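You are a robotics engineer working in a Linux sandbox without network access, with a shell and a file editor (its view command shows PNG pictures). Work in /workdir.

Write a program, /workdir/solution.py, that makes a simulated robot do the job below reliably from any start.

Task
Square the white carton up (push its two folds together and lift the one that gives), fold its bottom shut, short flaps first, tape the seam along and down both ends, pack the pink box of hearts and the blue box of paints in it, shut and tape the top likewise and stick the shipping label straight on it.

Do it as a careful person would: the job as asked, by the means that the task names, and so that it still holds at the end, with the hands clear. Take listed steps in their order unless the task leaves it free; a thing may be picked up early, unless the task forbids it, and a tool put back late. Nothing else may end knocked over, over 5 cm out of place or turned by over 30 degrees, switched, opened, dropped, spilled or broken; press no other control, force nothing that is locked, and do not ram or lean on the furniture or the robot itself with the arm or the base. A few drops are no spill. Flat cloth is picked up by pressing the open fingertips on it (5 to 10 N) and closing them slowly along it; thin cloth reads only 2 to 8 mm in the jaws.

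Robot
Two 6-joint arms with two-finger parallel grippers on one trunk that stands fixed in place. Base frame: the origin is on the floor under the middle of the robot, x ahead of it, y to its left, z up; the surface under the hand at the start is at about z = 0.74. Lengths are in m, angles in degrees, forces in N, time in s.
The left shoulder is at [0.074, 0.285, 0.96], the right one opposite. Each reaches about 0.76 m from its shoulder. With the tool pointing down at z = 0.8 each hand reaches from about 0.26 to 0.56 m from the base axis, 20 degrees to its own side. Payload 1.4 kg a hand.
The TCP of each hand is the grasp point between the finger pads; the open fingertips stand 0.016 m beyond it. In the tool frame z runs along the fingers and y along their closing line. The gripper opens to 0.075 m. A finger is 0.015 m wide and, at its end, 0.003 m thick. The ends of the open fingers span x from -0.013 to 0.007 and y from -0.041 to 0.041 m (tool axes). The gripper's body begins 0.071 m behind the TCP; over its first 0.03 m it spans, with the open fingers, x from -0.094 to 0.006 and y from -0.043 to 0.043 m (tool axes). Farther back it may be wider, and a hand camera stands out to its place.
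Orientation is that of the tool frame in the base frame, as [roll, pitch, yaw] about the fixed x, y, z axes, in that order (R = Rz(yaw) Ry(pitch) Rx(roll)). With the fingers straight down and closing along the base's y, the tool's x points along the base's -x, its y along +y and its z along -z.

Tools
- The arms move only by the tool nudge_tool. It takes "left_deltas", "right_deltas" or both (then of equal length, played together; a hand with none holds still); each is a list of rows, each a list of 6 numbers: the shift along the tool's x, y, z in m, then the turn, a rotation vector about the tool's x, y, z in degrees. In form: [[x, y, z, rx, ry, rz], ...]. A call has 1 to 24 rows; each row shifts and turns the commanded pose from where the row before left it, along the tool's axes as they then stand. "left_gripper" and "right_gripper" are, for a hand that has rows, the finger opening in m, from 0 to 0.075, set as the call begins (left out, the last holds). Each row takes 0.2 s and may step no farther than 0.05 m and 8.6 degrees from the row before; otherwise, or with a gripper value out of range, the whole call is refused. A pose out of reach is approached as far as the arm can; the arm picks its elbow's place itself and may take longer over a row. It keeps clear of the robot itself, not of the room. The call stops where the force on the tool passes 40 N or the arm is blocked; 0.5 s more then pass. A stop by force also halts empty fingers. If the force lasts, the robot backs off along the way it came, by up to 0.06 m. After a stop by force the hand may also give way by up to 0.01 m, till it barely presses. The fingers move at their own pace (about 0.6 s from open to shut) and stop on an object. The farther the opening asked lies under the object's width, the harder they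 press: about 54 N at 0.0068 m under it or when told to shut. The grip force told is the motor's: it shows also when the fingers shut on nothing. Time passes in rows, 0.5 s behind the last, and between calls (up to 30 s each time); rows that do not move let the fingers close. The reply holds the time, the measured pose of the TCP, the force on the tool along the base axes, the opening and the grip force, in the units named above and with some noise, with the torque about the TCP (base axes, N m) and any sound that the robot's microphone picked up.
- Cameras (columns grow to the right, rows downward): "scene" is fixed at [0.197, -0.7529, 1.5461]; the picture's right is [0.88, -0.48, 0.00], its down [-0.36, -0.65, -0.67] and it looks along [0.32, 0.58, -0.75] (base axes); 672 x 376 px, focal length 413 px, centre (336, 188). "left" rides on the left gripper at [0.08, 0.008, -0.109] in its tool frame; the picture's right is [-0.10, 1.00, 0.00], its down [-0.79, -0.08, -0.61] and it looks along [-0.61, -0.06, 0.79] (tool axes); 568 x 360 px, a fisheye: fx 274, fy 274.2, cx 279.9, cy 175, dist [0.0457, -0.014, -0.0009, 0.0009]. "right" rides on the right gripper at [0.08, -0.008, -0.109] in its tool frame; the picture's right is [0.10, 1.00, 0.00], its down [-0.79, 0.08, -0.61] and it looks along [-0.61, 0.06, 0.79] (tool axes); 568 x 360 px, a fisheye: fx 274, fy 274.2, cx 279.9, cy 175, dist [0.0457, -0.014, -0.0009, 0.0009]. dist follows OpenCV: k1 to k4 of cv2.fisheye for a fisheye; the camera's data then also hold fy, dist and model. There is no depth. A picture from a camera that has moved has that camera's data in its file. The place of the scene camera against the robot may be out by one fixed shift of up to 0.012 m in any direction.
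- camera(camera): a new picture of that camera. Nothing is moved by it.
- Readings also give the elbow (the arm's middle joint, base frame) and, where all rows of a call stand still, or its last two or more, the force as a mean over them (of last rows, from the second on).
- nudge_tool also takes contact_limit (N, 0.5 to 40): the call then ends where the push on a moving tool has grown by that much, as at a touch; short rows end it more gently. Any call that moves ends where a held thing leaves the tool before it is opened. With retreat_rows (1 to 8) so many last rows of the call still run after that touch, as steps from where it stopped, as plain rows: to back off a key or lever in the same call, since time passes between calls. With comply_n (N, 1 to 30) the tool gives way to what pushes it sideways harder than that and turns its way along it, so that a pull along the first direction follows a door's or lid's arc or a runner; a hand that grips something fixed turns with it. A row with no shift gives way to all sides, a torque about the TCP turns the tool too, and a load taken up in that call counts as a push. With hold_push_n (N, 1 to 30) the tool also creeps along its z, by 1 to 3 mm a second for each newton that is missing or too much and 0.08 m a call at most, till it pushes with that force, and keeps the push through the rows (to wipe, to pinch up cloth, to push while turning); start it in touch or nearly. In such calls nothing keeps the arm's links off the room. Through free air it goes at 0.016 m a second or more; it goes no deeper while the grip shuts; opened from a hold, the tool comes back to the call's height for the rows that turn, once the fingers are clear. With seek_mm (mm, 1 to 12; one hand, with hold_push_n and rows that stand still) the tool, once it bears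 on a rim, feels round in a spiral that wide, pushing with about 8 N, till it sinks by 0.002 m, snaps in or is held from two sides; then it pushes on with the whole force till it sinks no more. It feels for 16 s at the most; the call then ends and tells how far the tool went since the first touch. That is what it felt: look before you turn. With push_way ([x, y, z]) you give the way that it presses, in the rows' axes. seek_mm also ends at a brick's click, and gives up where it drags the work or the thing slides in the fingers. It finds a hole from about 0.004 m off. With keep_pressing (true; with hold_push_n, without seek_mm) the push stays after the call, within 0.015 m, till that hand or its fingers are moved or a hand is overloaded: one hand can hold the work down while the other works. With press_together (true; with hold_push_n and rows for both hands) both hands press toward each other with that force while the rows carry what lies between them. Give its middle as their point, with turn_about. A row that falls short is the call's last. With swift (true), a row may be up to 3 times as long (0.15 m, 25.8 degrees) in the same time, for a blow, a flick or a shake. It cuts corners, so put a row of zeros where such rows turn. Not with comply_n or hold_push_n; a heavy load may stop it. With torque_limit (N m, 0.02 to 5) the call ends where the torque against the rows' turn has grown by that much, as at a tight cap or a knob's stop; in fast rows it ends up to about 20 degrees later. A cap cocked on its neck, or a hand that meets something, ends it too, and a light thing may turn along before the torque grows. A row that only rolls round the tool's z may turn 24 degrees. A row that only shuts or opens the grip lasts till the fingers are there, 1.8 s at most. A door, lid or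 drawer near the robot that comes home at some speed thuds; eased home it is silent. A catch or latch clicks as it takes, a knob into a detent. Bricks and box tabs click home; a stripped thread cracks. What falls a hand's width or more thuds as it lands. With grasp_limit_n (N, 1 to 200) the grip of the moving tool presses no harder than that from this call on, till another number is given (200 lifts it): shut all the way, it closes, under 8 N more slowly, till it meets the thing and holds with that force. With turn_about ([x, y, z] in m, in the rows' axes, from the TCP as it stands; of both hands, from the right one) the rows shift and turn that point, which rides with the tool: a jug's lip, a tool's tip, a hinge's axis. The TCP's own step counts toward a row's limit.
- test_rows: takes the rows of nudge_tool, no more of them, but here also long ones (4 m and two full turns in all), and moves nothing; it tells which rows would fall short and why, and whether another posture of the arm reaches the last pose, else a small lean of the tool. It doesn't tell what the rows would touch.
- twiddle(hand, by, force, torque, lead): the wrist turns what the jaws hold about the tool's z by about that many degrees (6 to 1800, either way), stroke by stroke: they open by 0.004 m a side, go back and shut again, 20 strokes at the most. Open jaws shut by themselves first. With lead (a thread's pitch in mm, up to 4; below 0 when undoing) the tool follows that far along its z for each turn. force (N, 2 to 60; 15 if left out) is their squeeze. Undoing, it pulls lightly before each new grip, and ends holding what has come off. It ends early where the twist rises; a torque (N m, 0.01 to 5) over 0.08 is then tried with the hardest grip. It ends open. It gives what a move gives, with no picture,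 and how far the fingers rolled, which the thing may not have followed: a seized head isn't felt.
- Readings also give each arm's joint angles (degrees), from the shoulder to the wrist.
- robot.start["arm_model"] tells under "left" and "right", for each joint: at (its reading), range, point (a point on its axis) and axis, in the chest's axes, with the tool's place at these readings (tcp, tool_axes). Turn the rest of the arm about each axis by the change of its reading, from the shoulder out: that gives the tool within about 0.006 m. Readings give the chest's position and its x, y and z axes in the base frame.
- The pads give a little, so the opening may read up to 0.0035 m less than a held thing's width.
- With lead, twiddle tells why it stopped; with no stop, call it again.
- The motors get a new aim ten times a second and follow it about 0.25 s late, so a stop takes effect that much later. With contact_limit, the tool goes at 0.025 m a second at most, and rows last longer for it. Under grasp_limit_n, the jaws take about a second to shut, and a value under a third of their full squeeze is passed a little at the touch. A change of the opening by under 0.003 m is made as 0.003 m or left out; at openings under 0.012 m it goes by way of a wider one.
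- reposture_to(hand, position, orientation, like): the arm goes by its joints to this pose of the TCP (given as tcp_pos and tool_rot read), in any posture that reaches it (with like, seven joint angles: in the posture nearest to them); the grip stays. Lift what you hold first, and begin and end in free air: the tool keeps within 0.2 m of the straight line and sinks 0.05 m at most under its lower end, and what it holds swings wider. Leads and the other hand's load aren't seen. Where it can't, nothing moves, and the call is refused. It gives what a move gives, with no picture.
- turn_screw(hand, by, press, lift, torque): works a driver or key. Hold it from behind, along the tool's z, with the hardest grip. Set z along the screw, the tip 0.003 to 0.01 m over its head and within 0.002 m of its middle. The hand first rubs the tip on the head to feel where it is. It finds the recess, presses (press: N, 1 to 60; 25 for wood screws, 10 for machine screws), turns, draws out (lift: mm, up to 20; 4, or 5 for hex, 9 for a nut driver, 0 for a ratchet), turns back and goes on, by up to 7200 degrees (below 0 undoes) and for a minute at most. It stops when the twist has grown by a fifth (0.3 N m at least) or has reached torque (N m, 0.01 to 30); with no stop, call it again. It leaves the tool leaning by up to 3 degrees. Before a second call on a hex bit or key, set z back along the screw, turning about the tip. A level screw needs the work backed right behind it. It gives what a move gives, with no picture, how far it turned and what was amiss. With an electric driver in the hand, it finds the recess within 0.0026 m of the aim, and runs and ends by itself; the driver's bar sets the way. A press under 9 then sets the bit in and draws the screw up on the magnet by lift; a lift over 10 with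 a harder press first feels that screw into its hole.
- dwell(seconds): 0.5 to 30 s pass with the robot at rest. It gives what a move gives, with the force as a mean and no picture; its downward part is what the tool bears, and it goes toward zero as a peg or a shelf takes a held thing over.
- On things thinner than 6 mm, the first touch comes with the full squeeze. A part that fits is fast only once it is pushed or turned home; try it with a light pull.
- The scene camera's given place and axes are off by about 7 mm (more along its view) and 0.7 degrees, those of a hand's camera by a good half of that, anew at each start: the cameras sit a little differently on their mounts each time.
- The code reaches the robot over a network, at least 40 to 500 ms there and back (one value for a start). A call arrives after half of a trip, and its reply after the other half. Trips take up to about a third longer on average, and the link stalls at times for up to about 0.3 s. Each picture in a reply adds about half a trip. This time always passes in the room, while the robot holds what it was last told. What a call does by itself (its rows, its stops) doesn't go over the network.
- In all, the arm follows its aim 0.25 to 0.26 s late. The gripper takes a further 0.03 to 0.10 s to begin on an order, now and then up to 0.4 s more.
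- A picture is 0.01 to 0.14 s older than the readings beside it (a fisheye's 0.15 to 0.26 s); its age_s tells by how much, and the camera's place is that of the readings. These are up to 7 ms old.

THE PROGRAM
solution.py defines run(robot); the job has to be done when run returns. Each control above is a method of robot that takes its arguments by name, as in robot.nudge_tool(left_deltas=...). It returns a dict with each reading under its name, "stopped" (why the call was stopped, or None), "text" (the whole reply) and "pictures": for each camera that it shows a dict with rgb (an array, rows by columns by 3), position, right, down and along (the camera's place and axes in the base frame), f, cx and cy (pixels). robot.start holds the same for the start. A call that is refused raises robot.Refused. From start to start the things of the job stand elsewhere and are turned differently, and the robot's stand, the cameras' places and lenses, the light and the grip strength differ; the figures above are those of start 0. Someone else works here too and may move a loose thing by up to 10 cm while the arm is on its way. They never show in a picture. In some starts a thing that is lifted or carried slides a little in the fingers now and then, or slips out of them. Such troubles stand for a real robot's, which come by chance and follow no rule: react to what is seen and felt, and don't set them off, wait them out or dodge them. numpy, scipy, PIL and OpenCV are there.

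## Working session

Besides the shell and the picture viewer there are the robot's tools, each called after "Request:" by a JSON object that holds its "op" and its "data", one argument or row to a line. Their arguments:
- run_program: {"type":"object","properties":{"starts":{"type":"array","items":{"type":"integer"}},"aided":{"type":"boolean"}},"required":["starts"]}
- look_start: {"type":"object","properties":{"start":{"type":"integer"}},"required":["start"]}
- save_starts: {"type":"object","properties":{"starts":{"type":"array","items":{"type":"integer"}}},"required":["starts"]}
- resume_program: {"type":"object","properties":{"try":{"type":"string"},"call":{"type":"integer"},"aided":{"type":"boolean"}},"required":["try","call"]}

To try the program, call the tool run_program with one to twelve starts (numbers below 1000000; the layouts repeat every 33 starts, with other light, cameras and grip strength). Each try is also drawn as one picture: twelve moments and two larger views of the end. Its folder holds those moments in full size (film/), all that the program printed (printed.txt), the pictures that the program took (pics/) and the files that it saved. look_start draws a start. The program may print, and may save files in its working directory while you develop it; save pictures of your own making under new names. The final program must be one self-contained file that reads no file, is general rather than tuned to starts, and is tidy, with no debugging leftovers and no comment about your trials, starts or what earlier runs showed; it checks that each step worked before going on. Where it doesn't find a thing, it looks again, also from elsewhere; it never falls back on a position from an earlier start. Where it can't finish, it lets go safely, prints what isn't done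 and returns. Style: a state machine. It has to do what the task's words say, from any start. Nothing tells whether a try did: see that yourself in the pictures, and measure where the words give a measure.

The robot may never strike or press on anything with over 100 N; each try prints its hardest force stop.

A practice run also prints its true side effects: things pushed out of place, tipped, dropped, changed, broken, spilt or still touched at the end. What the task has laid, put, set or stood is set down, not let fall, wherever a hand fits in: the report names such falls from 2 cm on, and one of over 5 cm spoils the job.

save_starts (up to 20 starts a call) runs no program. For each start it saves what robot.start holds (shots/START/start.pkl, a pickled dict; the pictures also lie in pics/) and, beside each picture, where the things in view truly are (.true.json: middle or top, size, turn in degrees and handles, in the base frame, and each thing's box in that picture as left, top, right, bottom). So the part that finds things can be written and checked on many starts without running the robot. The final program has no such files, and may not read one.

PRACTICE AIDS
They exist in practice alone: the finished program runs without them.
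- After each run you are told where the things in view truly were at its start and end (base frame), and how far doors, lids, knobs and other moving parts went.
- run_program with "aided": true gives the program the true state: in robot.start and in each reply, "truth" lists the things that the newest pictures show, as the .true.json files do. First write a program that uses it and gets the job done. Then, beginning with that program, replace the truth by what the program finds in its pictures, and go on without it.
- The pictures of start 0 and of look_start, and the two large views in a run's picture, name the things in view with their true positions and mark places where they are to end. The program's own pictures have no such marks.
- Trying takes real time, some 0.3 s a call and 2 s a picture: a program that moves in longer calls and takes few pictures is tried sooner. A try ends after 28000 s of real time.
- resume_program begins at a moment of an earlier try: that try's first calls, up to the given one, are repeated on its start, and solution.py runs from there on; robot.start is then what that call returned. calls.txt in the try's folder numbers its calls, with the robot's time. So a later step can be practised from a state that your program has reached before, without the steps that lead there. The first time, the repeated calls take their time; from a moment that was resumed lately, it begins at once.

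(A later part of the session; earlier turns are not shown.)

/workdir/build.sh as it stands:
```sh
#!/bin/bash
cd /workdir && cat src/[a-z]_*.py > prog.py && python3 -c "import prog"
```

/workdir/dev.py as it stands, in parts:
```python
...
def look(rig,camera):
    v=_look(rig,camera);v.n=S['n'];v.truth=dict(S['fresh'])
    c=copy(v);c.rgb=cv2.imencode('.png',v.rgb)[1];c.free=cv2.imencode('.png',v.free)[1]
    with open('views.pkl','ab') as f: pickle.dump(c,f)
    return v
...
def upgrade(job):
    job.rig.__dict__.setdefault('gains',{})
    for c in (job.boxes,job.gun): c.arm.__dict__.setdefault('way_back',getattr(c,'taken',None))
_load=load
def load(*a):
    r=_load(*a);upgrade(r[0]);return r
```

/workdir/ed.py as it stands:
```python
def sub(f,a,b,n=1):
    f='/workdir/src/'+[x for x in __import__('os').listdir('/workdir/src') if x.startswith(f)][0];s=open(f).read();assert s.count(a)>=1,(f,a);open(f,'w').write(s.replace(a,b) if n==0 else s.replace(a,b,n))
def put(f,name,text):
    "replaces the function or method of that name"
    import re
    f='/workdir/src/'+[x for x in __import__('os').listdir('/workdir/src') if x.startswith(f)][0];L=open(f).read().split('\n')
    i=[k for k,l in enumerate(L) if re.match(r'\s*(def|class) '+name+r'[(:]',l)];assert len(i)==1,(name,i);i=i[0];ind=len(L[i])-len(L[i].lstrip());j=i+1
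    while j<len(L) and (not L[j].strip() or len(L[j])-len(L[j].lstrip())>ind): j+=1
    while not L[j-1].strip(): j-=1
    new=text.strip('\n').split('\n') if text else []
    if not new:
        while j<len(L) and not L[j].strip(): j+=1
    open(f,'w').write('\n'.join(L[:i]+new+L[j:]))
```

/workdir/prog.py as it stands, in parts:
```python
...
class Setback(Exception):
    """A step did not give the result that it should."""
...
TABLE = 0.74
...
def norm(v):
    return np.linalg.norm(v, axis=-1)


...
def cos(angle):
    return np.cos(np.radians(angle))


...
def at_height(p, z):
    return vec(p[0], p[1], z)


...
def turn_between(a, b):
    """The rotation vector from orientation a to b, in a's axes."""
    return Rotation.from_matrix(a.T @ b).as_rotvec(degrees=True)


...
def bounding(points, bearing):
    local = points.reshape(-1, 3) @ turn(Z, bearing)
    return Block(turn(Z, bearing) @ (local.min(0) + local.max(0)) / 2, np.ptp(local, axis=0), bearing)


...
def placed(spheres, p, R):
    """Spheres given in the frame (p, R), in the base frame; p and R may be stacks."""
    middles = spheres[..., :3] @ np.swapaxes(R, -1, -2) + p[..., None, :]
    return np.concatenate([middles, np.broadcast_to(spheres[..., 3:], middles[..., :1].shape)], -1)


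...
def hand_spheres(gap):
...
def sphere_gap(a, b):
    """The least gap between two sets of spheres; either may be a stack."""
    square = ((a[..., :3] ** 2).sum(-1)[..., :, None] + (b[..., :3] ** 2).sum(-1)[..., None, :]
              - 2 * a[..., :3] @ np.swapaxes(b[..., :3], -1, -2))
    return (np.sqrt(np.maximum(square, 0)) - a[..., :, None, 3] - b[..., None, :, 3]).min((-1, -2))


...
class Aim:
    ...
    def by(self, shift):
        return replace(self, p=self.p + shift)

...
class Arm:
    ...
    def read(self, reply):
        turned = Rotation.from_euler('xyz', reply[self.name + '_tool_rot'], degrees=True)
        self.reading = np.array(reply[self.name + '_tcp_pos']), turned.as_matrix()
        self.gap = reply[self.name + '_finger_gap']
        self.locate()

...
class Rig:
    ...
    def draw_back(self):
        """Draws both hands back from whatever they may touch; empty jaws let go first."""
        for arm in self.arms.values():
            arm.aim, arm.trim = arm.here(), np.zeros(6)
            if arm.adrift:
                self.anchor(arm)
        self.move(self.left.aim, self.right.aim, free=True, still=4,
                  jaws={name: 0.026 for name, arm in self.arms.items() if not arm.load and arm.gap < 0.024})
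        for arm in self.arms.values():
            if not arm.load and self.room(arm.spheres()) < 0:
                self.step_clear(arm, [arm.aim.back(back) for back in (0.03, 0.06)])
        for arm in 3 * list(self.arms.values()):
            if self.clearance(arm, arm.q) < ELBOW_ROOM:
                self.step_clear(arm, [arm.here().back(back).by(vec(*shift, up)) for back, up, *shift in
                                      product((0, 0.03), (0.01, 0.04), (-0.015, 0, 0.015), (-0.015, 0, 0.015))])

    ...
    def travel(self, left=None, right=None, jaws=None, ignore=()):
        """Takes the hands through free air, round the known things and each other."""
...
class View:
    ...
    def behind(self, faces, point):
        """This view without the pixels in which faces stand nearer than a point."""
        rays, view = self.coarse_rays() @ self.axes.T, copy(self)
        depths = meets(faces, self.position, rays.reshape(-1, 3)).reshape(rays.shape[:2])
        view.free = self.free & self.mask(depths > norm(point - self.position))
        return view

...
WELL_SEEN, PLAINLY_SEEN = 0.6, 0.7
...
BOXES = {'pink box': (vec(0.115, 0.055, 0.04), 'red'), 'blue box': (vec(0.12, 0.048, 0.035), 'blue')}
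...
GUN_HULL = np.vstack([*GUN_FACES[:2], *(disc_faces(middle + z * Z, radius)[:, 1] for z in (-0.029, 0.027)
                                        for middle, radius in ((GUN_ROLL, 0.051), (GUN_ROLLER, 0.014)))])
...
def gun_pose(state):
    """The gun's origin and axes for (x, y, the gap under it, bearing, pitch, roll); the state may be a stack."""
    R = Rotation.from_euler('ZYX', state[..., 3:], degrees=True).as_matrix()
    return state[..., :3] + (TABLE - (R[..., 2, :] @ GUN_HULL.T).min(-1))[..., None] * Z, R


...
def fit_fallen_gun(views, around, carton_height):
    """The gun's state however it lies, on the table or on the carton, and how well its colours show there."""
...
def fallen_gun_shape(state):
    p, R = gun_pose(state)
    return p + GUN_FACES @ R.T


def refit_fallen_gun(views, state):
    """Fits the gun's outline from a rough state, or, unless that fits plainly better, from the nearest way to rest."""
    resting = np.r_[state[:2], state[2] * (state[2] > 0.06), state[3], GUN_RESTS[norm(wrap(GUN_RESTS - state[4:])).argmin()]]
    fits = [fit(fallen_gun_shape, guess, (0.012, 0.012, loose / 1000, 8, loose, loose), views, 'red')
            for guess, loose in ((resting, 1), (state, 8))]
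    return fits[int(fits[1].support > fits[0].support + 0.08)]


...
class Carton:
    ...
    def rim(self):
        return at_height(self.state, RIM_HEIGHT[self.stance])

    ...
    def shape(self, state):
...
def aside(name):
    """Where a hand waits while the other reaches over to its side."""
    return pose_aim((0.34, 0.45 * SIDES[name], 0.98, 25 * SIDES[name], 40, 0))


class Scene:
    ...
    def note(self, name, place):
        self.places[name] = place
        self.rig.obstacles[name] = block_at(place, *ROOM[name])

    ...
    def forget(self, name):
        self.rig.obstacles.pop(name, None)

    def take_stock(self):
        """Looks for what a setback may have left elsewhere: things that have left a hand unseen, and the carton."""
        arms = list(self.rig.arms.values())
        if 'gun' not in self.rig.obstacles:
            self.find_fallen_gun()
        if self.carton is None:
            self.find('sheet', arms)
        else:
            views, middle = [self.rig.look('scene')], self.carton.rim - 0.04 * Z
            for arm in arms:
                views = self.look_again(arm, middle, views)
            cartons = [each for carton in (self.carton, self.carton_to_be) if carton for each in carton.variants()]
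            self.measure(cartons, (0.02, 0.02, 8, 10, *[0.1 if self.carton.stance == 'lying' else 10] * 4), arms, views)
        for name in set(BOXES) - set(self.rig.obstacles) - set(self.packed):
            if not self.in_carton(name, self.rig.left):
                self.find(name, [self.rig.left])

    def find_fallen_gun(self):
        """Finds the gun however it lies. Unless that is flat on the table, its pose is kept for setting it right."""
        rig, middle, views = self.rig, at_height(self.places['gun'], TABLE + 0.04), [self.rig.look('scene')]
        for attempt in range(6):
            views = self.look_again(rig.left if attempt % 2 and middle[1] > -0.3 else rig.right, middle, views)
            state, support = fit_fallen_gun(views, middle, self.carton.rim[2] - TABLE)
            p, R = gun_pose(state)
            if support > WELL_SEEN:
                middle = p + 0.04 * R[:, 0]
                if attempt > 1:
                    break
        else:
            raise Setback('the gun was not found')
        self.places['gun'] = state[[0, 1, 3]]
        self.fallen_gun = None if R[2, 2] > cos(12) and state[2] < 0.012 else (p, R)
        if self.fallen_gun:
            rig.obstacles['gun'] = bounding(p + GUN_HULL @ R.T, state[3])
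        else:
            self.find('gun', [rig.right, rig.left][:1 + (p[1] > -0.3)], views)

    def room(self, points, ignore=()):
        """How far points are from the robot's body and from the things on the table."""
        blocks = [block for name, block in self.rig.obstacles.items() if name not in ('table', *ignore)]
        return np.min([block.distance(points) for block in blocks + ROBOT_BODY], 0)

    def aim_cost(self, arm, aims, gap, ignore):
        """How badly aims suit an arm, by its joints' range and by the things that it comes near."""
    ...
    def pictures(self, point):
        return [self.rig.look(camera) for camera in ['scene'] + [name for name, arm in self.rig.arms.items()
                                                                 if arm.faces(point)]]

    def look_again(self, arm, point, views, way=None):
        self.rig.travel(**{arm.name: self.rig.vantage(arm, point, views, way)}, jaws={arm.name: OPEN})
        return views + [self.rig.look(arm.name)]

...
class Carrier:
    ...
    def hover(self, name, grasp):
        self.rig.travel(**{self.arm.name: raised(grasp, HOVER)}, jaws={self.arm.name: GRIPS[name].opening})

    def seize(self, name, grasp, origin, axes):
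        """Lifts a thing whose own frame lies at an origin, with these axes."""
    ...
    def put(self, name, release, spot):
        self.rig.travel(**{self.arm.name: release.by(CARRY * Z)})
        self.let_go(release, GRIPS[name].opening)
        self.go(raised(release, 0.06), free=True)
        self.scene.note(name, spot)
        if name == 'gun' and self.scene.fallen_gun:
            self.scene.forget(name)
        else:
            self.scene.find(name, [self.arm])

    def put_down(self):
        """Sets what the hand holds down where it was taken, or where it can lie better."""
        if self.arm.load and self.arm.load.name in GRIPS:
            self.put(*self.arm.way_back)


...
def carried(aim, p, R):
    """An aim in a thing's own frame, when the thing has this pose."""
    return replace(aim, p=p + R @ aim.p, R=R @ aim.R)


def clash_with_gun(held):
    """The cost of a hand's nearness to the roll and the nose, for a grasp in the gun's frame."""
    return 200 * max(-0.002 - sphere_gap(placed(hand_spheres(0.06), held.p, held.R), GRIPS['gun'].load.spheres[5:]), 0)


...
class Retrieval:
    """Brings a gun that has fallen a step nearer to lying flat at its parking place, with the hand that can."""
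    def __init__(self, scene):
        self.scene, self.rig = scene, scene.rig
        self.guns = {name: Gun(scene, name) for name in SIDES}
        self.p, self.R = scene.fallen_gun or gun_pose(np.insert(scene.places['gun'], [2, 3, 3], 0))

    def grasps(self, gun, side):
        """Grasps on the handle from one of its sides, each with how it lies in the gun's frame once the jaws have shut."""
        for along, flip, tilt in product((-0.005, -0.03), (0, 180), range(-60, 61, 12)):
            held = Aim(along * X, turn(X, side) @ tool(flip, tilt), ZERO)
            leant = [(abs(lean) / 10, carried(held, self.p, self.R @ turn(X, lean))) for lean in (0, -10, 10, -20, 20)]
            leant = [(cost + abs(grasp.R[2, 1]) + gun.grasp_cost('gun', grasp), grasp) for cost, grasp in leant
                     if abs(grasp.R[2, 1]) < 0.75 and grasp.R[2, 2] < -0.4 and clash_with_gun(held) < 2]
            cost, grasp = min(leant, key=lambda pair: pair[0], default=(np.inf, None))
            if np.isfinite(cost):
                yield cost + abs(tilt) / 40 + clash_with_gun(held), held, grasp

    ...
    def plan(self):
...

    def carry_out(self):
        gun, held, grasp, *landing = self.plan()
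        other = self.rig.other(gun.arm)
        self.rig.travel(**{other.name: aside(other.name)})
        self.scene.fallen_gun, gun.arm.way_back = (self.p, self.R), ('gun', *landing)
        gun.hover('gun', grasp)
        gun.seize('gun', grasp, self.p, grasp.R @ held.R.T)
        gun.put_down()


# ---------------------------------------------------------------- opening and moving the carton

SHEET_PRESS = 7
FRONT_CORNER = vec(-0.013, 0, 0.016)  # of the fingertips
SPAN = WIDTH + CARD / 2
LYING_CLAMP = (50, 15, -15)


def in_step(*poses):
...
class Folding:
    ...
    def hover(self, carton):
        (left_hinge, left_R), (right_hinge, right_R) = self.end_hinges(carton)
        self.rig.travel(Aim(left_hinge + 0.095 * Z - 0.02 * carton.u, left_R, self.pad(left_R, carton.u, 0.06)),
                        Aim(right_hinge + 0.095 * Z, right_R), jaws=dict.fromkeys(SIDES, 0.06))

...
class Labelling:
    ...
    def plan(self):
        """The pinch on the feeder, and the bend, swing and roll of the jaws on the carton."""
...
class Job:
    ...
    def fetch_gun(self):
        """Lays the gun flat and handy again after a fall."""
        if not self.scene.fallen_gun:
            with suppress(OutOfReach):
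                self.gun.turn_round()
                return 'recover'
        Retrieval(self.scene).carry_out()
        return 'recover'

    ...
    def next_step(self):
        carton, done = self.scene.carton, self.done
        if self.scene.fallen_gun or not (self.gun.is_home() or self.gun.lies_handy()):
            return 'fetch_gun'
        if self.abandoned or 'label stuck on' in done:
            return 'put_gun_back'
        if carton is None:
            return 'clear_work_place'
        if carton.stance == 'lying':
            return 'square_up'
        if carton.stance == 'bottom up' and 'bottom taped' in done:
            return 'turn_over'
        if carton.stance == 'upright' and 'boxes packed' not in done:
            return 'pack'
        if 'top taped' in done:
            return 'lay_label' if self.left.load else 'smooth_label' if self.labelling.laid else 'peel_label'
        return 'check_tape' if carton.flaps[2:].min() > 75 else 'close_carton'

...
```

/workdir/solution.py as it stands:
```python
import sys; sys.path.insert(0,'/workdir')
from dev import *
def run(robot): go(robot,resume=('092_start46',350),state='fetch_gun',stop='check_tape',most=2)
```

```bash
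cd /workdir && sed -n 1,110p src/c_vision.py; cat src/f_carton.py
```

```text
# ---------------------------------------------------------------- pictures and calibration

def camera_axes(picture):
    return frame(vec(*picture['along']), vec(*picture['right']))


class View:
    """A picture, its camera, and the spheres of the arms that may hide things in it."""

    def __init__(self, camera, picture, arms):
        self.camera, self.rgb, self.arms = camera, np.ascontiguousarray(picture['rgb']), arms
        self.position, self.axes = vec(*picture['position']), camera_axes(picture)
        self.focal = vec(picture['f'], picture.get('fy', picture['f']))
        self.centre = vec(picture['cx'], picture['cy'])
        self.lens = np.r_[picture['dist'][::-1], 1] if picture.get('model') == 'fisheye' else None
        self.size = vec(*self.rgb.shape[1::-1])
        self.read = self.q = None
        self.free = self.free_pixels()

    def palest(self):
        colours = np.float32(cv2.GaussianBlur(self.rgb, (0, 0), 1.5)[self.free > 0][::7]) + 6
        colours = colours[colours.max(1) < 256]
        colours = colours[colours.min(1) >= np.percentile(colours.min(1), 93)]
        return np.median(colours / colours[:, 1:2], 0)

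    def balance(self, gains):
        self.rgb = np.clip(self.rgb * gains, 0, 255).astype(np.uint8)

    def project(self, points):
        local = (points - self.position) @ self.axes
        if self.lens is None:
            return self.centre + self.focal * local[..., :2] / np.maximum(local[..., 2:], 1e-3)
        radius = np.maximum(norm(local[..., :2]), 1e-9)
        angle = np.minimum(np.arctan2(radius, local[..., 2]), 1.5)
        return self.centre + self.focal * local[..., :2] * (angle * np.polyval(self.lens, angle ** 2) / radius)[..., None]

    def local_rays(self, pixels):
        flat = (pixels - self.centre) / self.focal
        if self.lens is None:
            return unit(np.concatenate([flat, np.ones_like(flat[..., :1])], -1))
        radius = angle = norm(flat)[..., None]
        for _ in range(6):
            angle = radius / np.polyval(self.lens, angle ** 2)
        return np.concatenate([unit(flat) * np.sin(angle), np.cos(angle)], -1)

    def on_plane(self, pixels, z):
        rays = self.local_rays(pixels) @ self.axes.T
        return self.position + rays * (z - self.position[2]) / np.minimum(rays[..., 2:], -1e-3)

    def coarse_rays(self):
        return self.local_rays(np.stack(np.meshgrid(*(np.arange(1.5, side, 4) for side in self.size)), -1))

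    def mask(self, coarse):
        return cv2.resize(coarse.astype(np.uint8), self.rgb.shape[1::-1], interpolation=cv2.INTER_NEAREST)

    def behind(self, faces, point):
        """This view without the pixels in which faces stand nearer than a point."""
        rays, view = self.coarse_rays() @ self.axes.T, copy(self)
        depths = meets(faces, self.position, rays.reshape(-1, 3)).reshape(rays.shape[:2])
        view.free = self.free & self.mask(depths > norm(point - self.position))
        return view

    def free_pixels(self):
        """A mask of the pixels that show neither the arms nor the rim of the lens."""
        rays = self.coarse_rays()
        middles = (self.arms[:, :3] - self.position) @ self.axes
        apart = norm(middles) > 0.045
        middles, radii = middles[apart], self.arms[apart, 3] + 0.002 + 0.006 * (norm(middles[apart]) > 0.25)
        along = rays @ middles.T
        hidden = ((along > 0) & (norm(middles) ** 2 - along ** 2 < radii ** 2)).any(-1)
        if self.lens is not None:
            hidden |= rays[..., 2] < cos(60)
        return self.mask(~hidden)

    def sample(self, image, pixels):
        """Values of an image of this view at pixels of any shape; 0 outside of it."""
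        flat = pixels.reshape(-1, 2).astype(np.float32)
        padded = np.pad(flat, ((0, -len(flat) % 256), (0, 0))).reshape(-1, 256, 2)
        values = cv2.remap(image, padded, None, cv2.INTER_LINEAR).reshape(-1, *image.shape[2:])
        return values[:len(flat)].reshape(*pixels.shape[:-1], *image.shape[2:])

    def shows(self, points):
        return self.sample(self.free, self.project(points)) > 0


def table_grid(z, step):
    return np.stack([*np.meshgrid(np.arange(0.1, 0.9, step), np.arange(-0.8, 0.6, step)), ], -1) @ [X, Y] + z * Z


def features(view):
    """Pixels and descriptors of marks, found in the picture as it is and as seen from straight above."""
    sift = cv2.SIFT_create(900, contrastThreshold=0.012, enable_precise_upscale=True)
    grey = cv2.cvtColor(view.rgb, cv2.COLOR_RGB2GRAY)
    wood = cv2.blur(likeness(view, 'wood'), (9, 9))
    grid = table_grid(TABLE, 0.0015)[::-1]
    pixels, distance = view.project(grid), norm(grid - view.position)
    sharp = distance ** 2 < 0.004 * view.focal[0] * (view.position[2] - TABLE)
    found = []
    for image, mask, lookup in ((grey, view.free, None),
                                (view.sample(grey, pixels), view.sample(view.free, pixels) * sharp, pixels)):
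        keys, descriptors = sift.detectAndCompute(image, cv2.erode(mask.astype(np.uint8), np.ones((7, 7))))
        if len(keys) < 2:
            found.append(None)
            continue
        spots = np.float32([key.pt for key in keys])
        if lookup is not None:
            spots = cv2.remap(np.float32(lookup), spots[None], None, cv2.INTER_LINEAR)[0]
        found.append((view.local_rays(spots), np.sqrt(descriptors / descriptors.sum(1, keepdims=True)),


# ---------------------------------------------------------------- the opened carton

HALF_LENGTH, HALF_WIDTH = LENGTH / 2 + CARD, WIDTH / 2 + CARD
RIM_HEIGHT = {'lying': TABLE + 2 * HALF_WIDTH, 'bottom up': TABLE + LONG_FLAP + HEIGHT + 0.002,
              'upright': TABLE + HEIGHT + 0.003}
# How the four upper flaps stand at each stage of the closing.
ALL_UP, SHORT_IN, HALF_IN, ALL_IN, SHUT = vec((0, 0, 0, 0), (60, 60, 0, 0), (85, 85, 28, 28), (88, 88, 46, 46), (90,) * 4)


@dataclass
class Carton:
    """The carton as a tube: lying on its front wall, standing on its top flaps, or upright.

    Its state is x, y, the bearing of u (along the seam, to the robot's right), the angle from u to the end walls,
    and how far the upper flaps are folded in: right, left (the short ones), back and front (the long ones).
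    """
    stance: str
    state: np.ndarray

    @property
    def u(self):
        return heading(self.state[2])

    @property
    def v(self):
        return heading(self.state[2] + 90)

    @property
    def rim(self):
        return at_height(self.state, RIM_HEIGHT[self.stance])

    @property
    def flaps(self):
        return self.state[4:]

    @property
    def slot(self):
        """Where the edges of the back and the front flap lie across the seam."""
        return (HALF_WIDTH - LONG_FLAP * sin(self.flaps[2:])) * vec(1, -1)

    def at(self, along, across=0.0, up=0.0):
        return self.rim + along * self.u + across * self.v + up * Z

    def folded(self, flaps):
        return replace(self, state=np.r_[self.state[:4], flaps])

    def variants(self):
        """The ways it may be after a step that was broken off."""
        if self.stance == 'lying':
            return [replace(self, state=np.r_[self.state[:3], corner, ALL_UP]) for corner in (4, 25, 50, 70, 88, 110)]
        return [self.folded(flaps) for flaps in (ALL_UP, SHORT_IN * vec(0, 1, 0, 0), SHORT_IN, HALF_IN, ALL_IN, SHUT)]

    def strip(self, start, end):
        """Rows of points across the carton, along a line between two places given from the middle of its rim."""
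        return self.rim + np.linspace(start, end, 50)[:, None] + np.linspace(-0.056, 0.056, 15)[:, None] * self.v

    def shape(self, state):
        long, short = HALF_LENGTH * X, HALF_WIDTH * heading(state[3])
        walls = [(long, short, SHORT_FLAP, CARD), (-long, -short, SHORT_FLAP, CARD),
                 (short, -long, LONG_FLAP, 0), (-short, long, LONG_FLAP, 0)]
        faces, depth = [], HEIGHT + 0.003
        for (middle, half, flap, drop), fold in zip(walls, state[4:]):
            inward, hinge = unit(np.cross(Z, half)), half - 0.006 * unit(half) * (0.6 + drop / CARD)
            faces += [quad(middle - drop * Z, half, (drop - depth) * Z),
                      quad(middle - drop * Z, hinge, flap * (cos(fold) * Z + sin(fold) * inward))]
            if self.stance != 'upright':
                faces.append(quad(middle - depth * Z, hinge, (drop - flap + 0.001) * Z))
        if self.stance == 'upright':
            faces.append(quad(-short - depth * Z, long, 2 * short))
        if self.stance == 'lying':
            return posed((faces + short + depth / 2 * Z) @ turn(X, -90) + TABLE * Z, state)
        return posed(faces + RIM_HEIGHT[self.stance] * Z, state)


def unbroken_tape(views, strip, outward):
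    """The share of a strip before the first gap in its tape, which is browner than the card on either side."""
    taped = np.zeros(len(strip), bool)
    for view in views:
        if unit(view.position - strip.mean((0, 1))) @ outward > 0.3:
            red, _, blue = np.moveaxis(view.sample(np.float32(view.rgb), view.project(strip)) + 6, -1, 0)
            brown = np.where(view.shows(strip), np.log(red / blue), np.nan)
            taped |= brown[:, 6:9].min(1) > np.fmin.reduce(brown[:, [0, 1, -2, -1]], 1) + 0.22
    return np.argmax(np.r_[np.convolve(taped, np.ones(7), 'valid') == 0, np.zeros(6), 1]) / len(strip)


def tape_lengths(carton, views):
    """The length of tape down the right wall, along the seam and down the left wall."""
    end, down = HALF_LENGTH * carton.u, -0.08 * Z
    lines = [(end, end + down, carton.u), (0.96 * end, -0.96 * end, Z), (-end, down - end, -carton.u)]
    return vec(*(norm(b - a) * unbroken_tape(views, carton.strip(a, b), outward) for a, b, outward in lines))
```

```bash
cd /workdir && cat src/d_fitting.py
```

```text
# ---------------------------------------------------------------- fitting shapes to pictures

# For each colour, mixes of red, green and blue of which one is higher on the thing than round it.
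CONTRAST = {'white': [(-0.6, 0, 1.2)], 'red': [(0.6, -1.2, 0.6)], 'blue': [(-0.6, 0, 0.6)],
            'card': [(-0.6, 0, 1.2), (0.2, 0.3, 0), (-0.15, -0.2, 0)]}
WELL_SEEN, PLAINLY_SEEN = 0.6, 0.7


def likeness(view, colour):
    """How much each pixel looks like a colour, from 0 to 1."""
    red, green, blue = np.moveaxis(cv2.GaussianBlur(view.rgb.astype(np.float32), (0, 0), 0.7) + 6, -1, 0)
    warm, cool = np.log(red / green), np.log(blue / green)

    def over(value, limit, width):
        return np.clip((value - limit) / width + 0.5, 0, 1)

    grey = over(0.15, np.maximum(np.abs(warm), np.abs(cool)), 0.08) * over(0.2, warm - cool, 0.1)
    rosy = over(warm + cool, 0.22, 0.15) * over(warm, 0.1, 0.1) * over(red, 60, 20)
    sky = over(cool - warm, 0.5, 0.2) * over(blue, 60, 20)
    return {'white': grey * over(green, 95, 30), 'red': rosy, 'blue': sky,
            'tape': over(warm - cool, 0.95, 0.3) * over(-0.3, cool, 0.2),
            'dark': over(100, np.maximum(red, green), 30) * over(0.3, np.abs(warm - cool), 0.2),
            'wood': over(warm - cool, 0.24, 0.1) * over(-0.1, cool, 0.08) * over(warm, 0.03, 0.06)}[colour]


def fused(views, image, points):
    """The mean of an image of each view at points, over the views that show them, and the weight of that mean."""
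    total, weight = np.zeros((2, *points.shape[:-1]), np.float32)
    for view in views:
        pixels = view.project(points)
        shown = view.sample(view.free, pixels) * np.float32(unit(view.position - points)[..., 2] ** 2)
        total += shown * view.sample(image(view), pixels)
        weight += shown
    return total / np.maximum(weight, 1e-3), weight


def search(views, layers, reach, allowed, bearings=range(0, 180, 5)):
    """The place (x, y, bearing) on the table where all layers of a pattern show best.

    A layer is a colour, a height, and a function that tells where (along, across) the colour is to be (above 0)
    and not to be (below 0).
    """
    step = 0.003
    grid, rim = table_grid(0, step), int(reach / step)
    rows, columns = np.nonzero(allowed(grid))
    grid = grid[max(rows.min() - rim, 0):rows.max() + rim, max(columns.min() - rim, 0):columns.max() + rim]
    barred = ~allowed(grid)
    seen = [fused(views, lambda view: likeness(view, colour), grid + z * Z) for colour, z, _ in layers]
    offsets = step * np.arange(-rim, rim + 1)
    patch, best = np.stack(np.meshgrid(offsets, offsets), -1), (-np.inf, None)
    for bearing in bearings:
        along, across = np.moveaxis(patch @ turn(Z, bearing)[:2, :2], -1, 0)
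        score = 1
        for (share, weight), (_, _, pattern) in zip(seen, layers):
            sign = np.sign(np.float32(pattern(along, across)))
            kernel = sign / np.float32(np.where(sign > 0, (sign > 0).sum(), max((sign < 0).sum(), 1)))
            image = 0.3 + (share - 0.3) * np.minimum(weight * 5, 1)
            score = score * np.maximum(cv2.filter2D(image, -1, kernel), 0)
        score[barred] = -1
        if score.max() > best[0]:
            best = score.max(), vec(*grid.reshape(-1, 3)[score.argmax(), :2], bearing)
    return best[1]


def within(along, across, length, width):
    return (np.abs(along) < length / 2) & (np.abs(across) < width / 2)


def rectangle(length, width, rim=0.016):
    return lambda along, across: (2.0 * within(along, across, length, width)
                                  - within(along, across, length + 2 * rim, width + 2 * rim))


def quad(middle, half_side, rise):
    return [middle - half_side, middle + half_side, middle + half_side + rise, middle - half_side + rise]


def box_faces(low, high):
    corners = np.array(list(product(*zip(low, high))), float)
    return corners[[[0, 1, 3, 2], [4, 5, 7, 6], [0, 1, 5, 4], [2, 3, 7, 6], [0, 2, 6, 4], [1, 3, 7, 5]]]


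def disc_faces(middle, radius):
    rim = middle + radius * np.array([heading(angle) for angle in range(0, 390, 15)])
    return np.array([[middle, *rim[k:k + 3]] for k in range(0, 24, 2)])


def posed(faces, place):
    return faces @ turn(Z, place[2]).T + at_height(place, 0)


def meets(faces, origin, rays):
    """How far along each ray the first of some four-cornered faces is met."""
    sides = np.roll(faces, -1, 1) - faces
    normals = unit(np.cross(faces[:, 2] - faces[:, 0], faces[:, 3] - faces[:, 1]))
    inward = np.cross(normals[:, None], sides)
    with np.errstate(divide='ignore', invalid='ignore'):
        depth = ((faces[:, 0] - origin) * normals).sum(1) / (rays @ normals.T)
        depths_inside = ((origin - faces) * inward).sum(-1) + depth[..., None] * np.einsum('nc,fkc->nfk', rays, inward)
    return np.where((depths_inside >= -1e-9).all(-1) & (depth > 0), depth, np.inf).min(1)


def edge_points(faces, counts):
    edge = np.repeat(np.arange(len(counts)), counts)
    share = (np.arange(len(edge)) - np.repeat(np.cumsum(counts) - counts, counts) + 0.5) / counts[edge]
    starts, ends = faces.reshape(-1, 3)[edge], np.roll(faces, -1, 1).reshape(-1, 3)[edge]
    return starts + (ends - starts) * share[:, None], unit(ends - starts)


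def outline_evidence(shape, state, spread, views, colour, reach):
    """Across each point of a shape's outline: how strong an edge shows, and how the state moves the point."""
    faces = shape(state)
    counts = np.ceil(norm(np.roll(faces, -1, 1) - faces).ravel() / 0.008).astype(int)
    points, tangents = edge_points(faces, counts)
    moved = np.array([(edge_points(shape(state + 0.01 * change), counts)[0] - points) * 100
                      for change in np.diag(spread)])
    offsets = np.linspace(-reach, reach, 49)
    strengths, slopes = [], []
    for view in views:
        rays = points - view.position
        inward = unit(np.cross(rays, tangents))
        ahead, behind = (np.isfinite(meets(faces, view.position, unit(rays + side * inward)))
                         for side in (0.0015, -0.0015))
        inward[behind] *= -1
        use = (ahead != behind) & view.shows(points) & view.shows(points - 0.004 * inward)
        if not use.any():
            continue
        span = np.maximum(reach / 20, 1.2 * norm(rays[use]) / view.focal[0])[:, None]
        image = cv2.GaussianBlur(np.float32(view.rgb), (0, 0), 0.7)
        inner, outer = (view.project(points[use, None] + inward[use, None] * (offsets + side * span)[..., None])
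                        for side in (1, -1))
        change = view.sample(image, inner) - view.sample(image, outer)
        rise = np.maximum((change @ np.float32(CONTRAST[colour]).T).max(-1) - 3, 0)
        rise *= view.sample(view.free, inner) * view.sample(view.free, outer)
        strengths.append(rise / (rise + 20))
        slopes.append((moved[:, use] * inward[use]).sum(-1).T)
    if not strengths:
        return np.zeros((0, len(offsets)), np.float32), np.zeros((0, len(state)))
    return np.float32(np.vstack(strengths)), np.vstack(slopes)


@dataclass
class Fit:
    """A shape's state, the share of its outline that shows there, and the doubt that is left in each number."""
    state: np.ndarray
    support: float
    doubt: np.ndarray


def fit(shape, guess, spread, views, colour):
    """Moves a shape, a function from a state to faces, until its outline lies on the pictures' edges."""
    random = np.random.default_rng(0)
    state, spread = vec(*guess), vec(*spread)
    for reach in (0.036, 0.018, 0.008, 0.005):
        strength, slopes = outline_evidence(shape, state, spread, views, colour, reach)
        if len(strength) < 12:
            return Fit(state, 0.0, spread)
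        smooth = cv2.GaussianBlur(strength, (0, 1), 2.0 if reach > 0.01 else 3.0)
        rows, steps = np.arange(len(smooth)), slopes * 24 / reach
        covariance = np.linalg.inv(steps.T @ steps / len(steps) / 8 ** 2 + np.eye(len(state)))
        change = np.zeros(len(state))
        for _ in range(9):
            tries = random.multivariate_normal(change, covariance, 300, method='eigh')
            tries[0] = change
            places = np.clip(24 + tries @ steps.T, 0, 47.99)
            cells, part = places.astype(int), places % 1
            score = (smooth[rows, cells] * (1 - part) + smooth[rows, cells + 1] * part).sum(1)
            score -= 0.5 * norm(tries + (state - guess) / spread) ** 2
            elite = tries[np.argsort(-score)[:25]]
            change, covariance = elite[:5].mean(0), 0.25 * covariance + 0.75 * np.atleast_2d(np.cov(elite.T))
        state = state + change * spread
    found = cv2.dilate(strength, np.ones((1, 15)))[rows, np.clip(24 + steps @ change, 0, 48).astype(int)] > 0.35
    information = slopes[found].T @ slopes[found] / 0.004 ** 2 + np.eye(len(state))
    return Fit(state, found.mean(), spread * np.sqrt(np.diag(np.linalg.inv(information))))


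def best_fit(shape, guesses, *arguments):
    return max((fit(shape, guess, *arguments) for guess in guesses if guess is not None), key=lambda each: each.support)
```

```bash
cd /workdir && cat > x1.py <<'EOF'
from ed import *
sub('b',"""        self.gap = reply[self.name + '_finger_gap']
""","""        self.gap, self.squeeze = reply[self.name + '_finger_gap'], reply[self.name + '_gripper_force']
""")
sub('b',"""                  jaws={name: 0.026 for name, arm in self.arms.items() if not arm.load and arm.gap < 0.024})""",
"""                  jaws={name: arm.gap + 0.024 for name, arm in self.arms.items()
                        if not arm.load and (arm.gap < 0.012 or arm.squeeze > 2)})""")
sub('g',"""        if 'gun' not in self.rig.obstacles:
            self.find_fallen_gun()
        if self.carton is None:""","""        if self.carton is None:""")
sub('g',"""        for name in set(BOXES) - set(self.rig.obstacles) - set(self.packed):""","""        if 'gun' not in self.rig.obstacles or self.fallen_gun is not None:
            self.find_fallen_gun()
        for name in set(BOXES) - set(self.rig.obstacles) - set(self.packed):""")
put('g','find_fallen_gun','''
    def find_fallen_gun(self):
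        """Finds the gun from several sides, however it lies."""
        rig, middle, views = self.rig, at_height(self.places['gun'], TABLE + 0.04), [self.rig.look('scene')]
        for attempt in range(6):
            views = self.look_again(rig.left if attempt % 2 and middle[1] > -0.3 else rig.right, middle, views)
            state, support = fit_fallen_gun(views, middle, self.carton.rim[2] - TABLE)
            if support > 0.45:
                middle = fallen_gun_shape(state).mean((0, 1))
                if attempt and self.note_fallen_gun(views, state):
                    return
        raise Setback('the gun was not found')

    def note_fallen_gun(self, views, guess):
        """Whether the gun's outline fits near a guess. Unless it lies flat on the table, its state is kept."""
        faces = self.carton.shape(self.carton.state)
        found = refit_fallen_gun([view.behind(faces, gun_pose(guess)[0]) for view in views], guess)
        if found.support < WELL_SEEN or found.doubt[:2].max() > 0.003:
            return False
        p, R = gun_pose(found.state)
        self.note('gun', found.state[[0, 1, 3]])
        self.fallen_gun = None if R[2, 2] > cos(12) and found.state[2] < 0.012 else found.state
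        if self.fallen_gun is not None:
            self.rig.obstacles['gun'] = bounding(p + GUN_HULL @ R.T, found.state[3])
        return True
''')
sub('h',"if name == 'gun' and self.scene.fallen_gun:","if name == 'gun' and self.scene.fallen_gun is not None:")
sub('h',"""        self.p, self.R = scene.fallen_gun or gun_pose(np.insert(scene.places['gun'], [2, 3, 3], 0))
""","""        self.state = np.insert(scene.places['gun'], [2, 3, 3], 0) if scene.fallen_gun is None else scene.fallen_gun
        self.p, self.R = gun_pose(self.state)
""")
sub('h',"product((-0.005, -0.03), (0, 180), range(-60, 61, 12))","product((-0.012, -0.032, -0.052), (0, 180), range(-60, 61, 12))")
sub('h',"yield cost + abs(tilt) / 40 + clash_with_gun(held), held, grasp","yield cost + abs(tilt) / 40 + clash_with_gun(held) - 15 * along, held, grasp")
sub('h',"max(-0.002 - sphere_gap(placed(hand_spheres(0.06)","max(0.004 - sphere_gap(placed(hand_spheres(0.06)")
put('h','carry_out','''
    def carry_out(self):
        """Plans anew from what the hand sees above the gun, if it lies otherwise than thought."""
        scene = self.scene
        gun, held, grasp, *landing = self.plan()
        other = self.rig.other(gun.arm)
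        self.rig.travel(**{other.name: aside(other.name)})
        gun.hover('gun', grasp)
        if not scene.note_fallen_gun(scene.pictures(self.p), self.state):
            self.scene.forget('gun')
            raise Setback('the gun is not seen under the hand')
        seen = Retrieval(scene)
        if norm(seen.p - self.p) < 0.012 and norm(turn_between(seen.R, self.R)) < 12:
            grasp = grasp.by(carried(held, seen.p, seen.R).p - grasp.p)
            scene.fallen_gun, gun.arm.way_back = seen.state, ('gun', *landing)
            gun.seize('gun', grasp, seen.p, grasp.R @ held.R.T)
            gun.put_down()
''')
sub('z',"        if not self.scene.fallen_gun:","        if self.scene.fallen_gun is None:")
sub('z',"if self.scene.fallen_gun or not (","if self.scene.fallen_gun is not None or not (")
s=open('dev.py').read()
s=s.replace("    job.rig.__dict__.setdefault('gains',{})\n","    job.rig.__dict__.setdefault('gains',{})\n    if isinstance(job.scene.fallen_gun,tuple): job.scene.fallen_gun=None;job.scene.forget('gun')\n    for a in job.rig.arms.values(): a.__dict__.setdefault('squeeze',0)\n")
open('dev.py','w').write(s)
EOF
python3 x1.py && ./build.sh && ./sm 092 | grep -A8 start46 | cut -c1-400; ./lg 322 352 092_start46 | grep -v "fit "; ./rs 092_start46 335 "most=3,stop='turn_over'"
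```

```text
## runs/092_start46
0:survey 64:place_sheet 78:place_sheet 78:open_sheet 105:square_up 123:square_up 123:stand_up 143:place_carton 160:fold_short_flaps 182:fold_long_flaps 199:place_carton 217:press_long_flaps 
!! SETBACK Setback a long flap has not stayed down [('press_long_flaps', 2543)]
229:recover 238:place_carton 255:take_gun 274:take_gun 292:tape 
!! SETBACK Slipped the gun slipped out of the hand [('tape', 2565), ('lay', 2297), ('cut', 2290), ('move', 534), ('after_stop', 551)]
335:recover 350:fetch_gun 
!! SETBACK Setback the fallen gun is out of reach [('fetch_gun', 2559), ('set_right', 1783), ('plan_righting', 1780), ('cheapest', 115)]
350:recover 358:fetch_gun 
!! SETBACK Setback the fallen gun is out of reach [('fetch_gun', 2559), ('set_right', 1783), ('plan_righting', 1780), ('cheapest', 115)]
#322 roll:2220 r e[0 -3 10] 2d F[-1 0 0] R6 g22 H[49 -18 -10][-42 -1 8] BW=90 Bb=90 Fb=90 Lb=90 |381 -73 861 y-88 t90
#323 roll:2220 r e[1 -2 8] 1d F[-1 0 0] R8 g22 H[49 -18 -9][-43 -1 8] BW=90 Bb=90 Fb=90 Lb=90 |381 -73 861 y-88 t90
#324 roll:2220 r e[0 -1 4] 0d F[-1 0 0] R3 g22 H[50 -17 -9][-43 0 8] BW=90 Bb=90 Fb=90 Lb=90 |381 -73 861 y-88 t90
#325 roll:2220 r e[0 -5 0] 1d F[-1 -2 -1] R5 g22 H[47 -17 -11][-45 -1 5] BW=90 Bb=90 Fb=90 Lb=90 |381 -73 861 y-88 t90
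#326 roll:2220 r e[0 -6 -7] 1d F[0 -5 0] R10 g22 H[47 -17 -12][-45 0 5] BW=90 Bb=90 Fb=90 Lb=90 |381 -73 861 y-88 t90 >> ['heard: rip']
#327 roll:2220 r e[-1 -7 -4] 1d F[0 -5 0] R3 g22 H[46 -19 -12][-46 -2 6] BW=90 Bb=90 Fb=90 Lb=90 |381 -74 861 y-89 t90
#328 roll:2220 r e[-1 -7 0] 0d F[0 -5 -1] R4 g22 H[46 -19 -12][-46 -1 5] BW=90 Bb=90 Fb=90 Lb=90 |381 -74 861 y-89 t90
#329 roll:2220 r e[0 -7 0] 1d F[0 -6 -1] R3 g22 H[46 -18 -12][-46 -1 5] BW=90 Bb=90 Fb=90 Lb=90 |381 -74 861 y-89 t90
#330 roll:2220 r e[-3 0 1] 1d F[0 0 0] R7 g22 H[47 -17 -11][-46 0 5] BW=90 Bb=90 Fb=90 Lb=90 |381 -74 861 y-89 t90
#331 down_left_wall:2280 l e[0 3 -9] 2d F[0 0 1] R2 g0 BW=90 Bb=90 Fb=90 Lb=90 |380 -73 861 y-89 t90
#332 down_left_wall:2281 l e[-2 -1 -3] 1d F[0 0 0] R2 g0 BW=90 Bb=90 Fb=90 Lb=90 |380 -73 861 y-89 t90
#333 cut:2287 r e[1 -4 -5] 1d F[-1 0 1] R6 g22 H[46 -15 -11][-45 2 6] BW=90 Bb=90 Fb=90 Lb=90 |380 -80 861 y-89 t90
#334 cut:2290 r e[0 -2 -10] 1d F[-1 0 1] R7 g22 L50/3 H[48 -16 -9][-44 0 7] BW=90 Bb=90 Fb=90 Lb=90 |380 -80 861 y-89 t90
#335 cut:2290 r e[9 9 29] 5d F[0 0 -4] R1 g0 H[401 82 -19][449 10 20] BW=90 Bb=90 Fb=90 Lb=90 |375 -168 861 y-83 t90 >> ['heard: snap,thud','stopped in row 6 (right hand): the
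!! SETBACK Slipped the gun slipped out of the hand [('tape',2565),('lay',2297),('cut',2290),('move',534),('after_stop',551)]
== #335 639s recover
#336 draw_back:571 l e[0 -1 0] 0d F[0 0 0] R1 g26 r e[0 0 1] 0d F[0 0 0] R1 g26 BW=90 Bb=90 Fb=90 Lb=90 |375 -168 861 y-83 t90
#338 647s recover:2658 l e[-2 -2 -1] 1d F[0 0 0] R4 g26 r e[-1 -1 -3] 1d F[0 0 2] R2 g26 BW=90 Bb=90 Fb=90 Lb=90 |375 -168 861 y-83 t90
#340 look_again:1454 r e[-2 -2 -2] 0d F[0 0 0] R5 g75 BW=90 Bb=90 Fb=90 Lb=90 |375 -168 861 y-83 t90
#342 look_again:1454 l e[-1 1 0] 1d F[1 -1 1] R3 g75 BW=90 Bb=90 Fb=90 Lb=90 |375 -168 861 y-83 t90
#344 look_again:1454 r e[1 0 -4] 0d F[-1 0 1] R4 g75 BW=90 Bb=90 Fb=90 Lb=90 |375 -168 861 y-83 t90
#347 look_again:1454 l e[1 -2 0] 0d F[0 1 0] R4 g75 BW=90 Bb=90 Fb=90 Lb=90 Rb=90 |375 -168 861 y-83 t90
#349 look_again:1454 r e[-1 1 1] 0d F[0 0 0] R2 g75 BW=90 Bb=90 Fb=90 Lb=90 Rb=90 |375 -168 861 y-83 t90
== #350 673s fetch_gun
!! SETBACK Setback the fallen gun is out of reach [('fetch_gun',2559),('set_right',1783),('plan_righting',1780),('cheapest',115)]
== #350 673s recover
#351 draw_back:571 l e[0 0 0] 0d F[0 0 0] R1 g75 r e[0 0 0] 0d F[0 0 0] R1 g75 BW=90 Bb=90 Fb=90 Lb=90 Rb=90 |375 -168 861 y-83 t90
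```

Request:
{"op": "resume_program", "data": {
  "try": "092_start46",
  "call": 335,
  "aided": true
}}

```text
start 46: the program ran to its end; ended at 871 s after 95 calls; force stops 0; side effects: none; picture: runs/100_start46/film.png
truly, at the start (base frame, m): white carton middle [0.408, -0.134, 0.742], turned -65.0 degrees; pink box of hearts middle [0.412, 0.054, 0.76], turned 103.0 degrees; white carton inside top [0.368, -0.152, 0.813], turned -65.0 degrees; blue box of paints middle [0.484, 0.177, 0.757], turned 99.0 degrees; shipping label middle [0.627, 0.048, 0.815], turned -75.0 degrees; white carton left bottom flap middle [0.321, -0.141, 0.748], turned to 0.0 degrees (shut 90.0, open 0.0); white carton front bottom flap middle [0.33, -0.17, 0.742], turned to 0.0 degrees (shut 90.0, open 0.0); white carton left wall middle [0.395, -0.106, 0.748], turned to 2.0 degrees (shut 90.0, open 0.0); white carton back bottom flap middle [0.388, -0.297, 0.751], turned to 0.0 degrees (shut 90.0, open 0.0); white carton back wall middle [0.467, -0.261, 0.751], turned to 178.0 degrees (shut 90.0, open 0.0); white carton left top flap middle [0.47, -0.072, 0.748], turned to 0.0 degrees (shut 90.0, open 0.0); white carton front top flap middle [0.486, -0.097, 0.742], turned to 0.0 degrees (shut 90.0, open 0.0); white carton back top flap middle [0.545, -0.224, 0.751], turned to 0.0 degrees (shut 90.0, open 0.0); label feeder middle [0.659, 0.056, 0.777], turned -75.0 degrees
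truly, at the end (base frame, m): white carton middle [0.366, -0.176, 0.861], turned -80.0 degrees; pink box of hearts middle [0.497, 0.325, 0.76], turned 0.0 degrees; white carton inside top [0.437, -0.163, 0.906], turned -80.0 degrees; blue box of paints middle [0.374, 0.321, 0.757], turned 54.0 degrees; shipping label middle [0.627, 0.048, 0.815], turned -75.0 degrees; white carton left wall middle [0.419, -0.063, 0.861], turned to 89.9 degrees (shut 90.0, open 0.0); red tape gun middle [0.572, -0.02, 0.789], turned 135.0 degrees; white carton left bottom flap middle [0.425, -0.098, 0.908], turned to 89.9 degrees (shut 90.0, open 0.0); white carton left top flap middle [0.419, -0.063, 0.779], turned to 0.8 degrees (shut 90.0, open 0.0); label feeder middle [0.659, 0.056, 0.777], turned -75.0 degrees; chunky plaster butterfly middle [0.501, 1.262, 0.752], turned -125.0 degrees; white carton back bottom flap middle [0.473, -0.157, 0.912], turned to 90.1 degrees (shut 90.0, open 0.0); white carton front bottom flap middle [0.401, -0.169, 0.912], turned to 90.3 degrees (shut 90.0, open 0.0); chunky plaster heart middle [0.576, 1.259, 0.752], turned -115.0 degrees; chunky paint brush middle [0.406, 1.335, 0.757], turned -180.0 degrees; double brush rest middle [0.384, 1.335, 0.746], turned -90.0 degrees
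truly, parts that move: white carton left bottom flap turns from 90 (shut) to 0 (open) degrees: 0 at the start, 0 to 112.6 on the way, 89.9 at the end; white carton front bottom flap turns from 90 (shut) to 0 (open) degrees: 0 at the start, -3.2 to 90.3 on the way, 90.3 at the end; white carton left wall turns from 90 (shut) to 0 (open) degrees: 2 at the start, 2 to 135 on the way, 89.9 at the end; white carton back bottom flap turns from 90 (shut) to 0 (open) degrees: 0 at the start, -1.5 to 90.3 on the way, 90.1 at the end; white carton back wall turns from 90 (shut) to 0 (open) degrees: 178 at the start, 45 to 178 on the way, 90.1 at the end; white carton left top flap turns from 90 (shut) to 0 (open) degrees: 0 at the start, 0 to 2.2 on the way, 0.8 at the end; white carton front top flap turns from 90 (shut) to 0 (open) degrees: 0 at the start, -3.5 to 2.7 on the way, 1.3 at the end; white carton back top flap turns from 90 (shut) to 0 (open) degrees: 0 at the start, -0.3 to 5.4 on the way, -0.3 at the end
recover: the gun was not found
recover: the gun was not found
fetch_gun: the gun is not in the jaws
```

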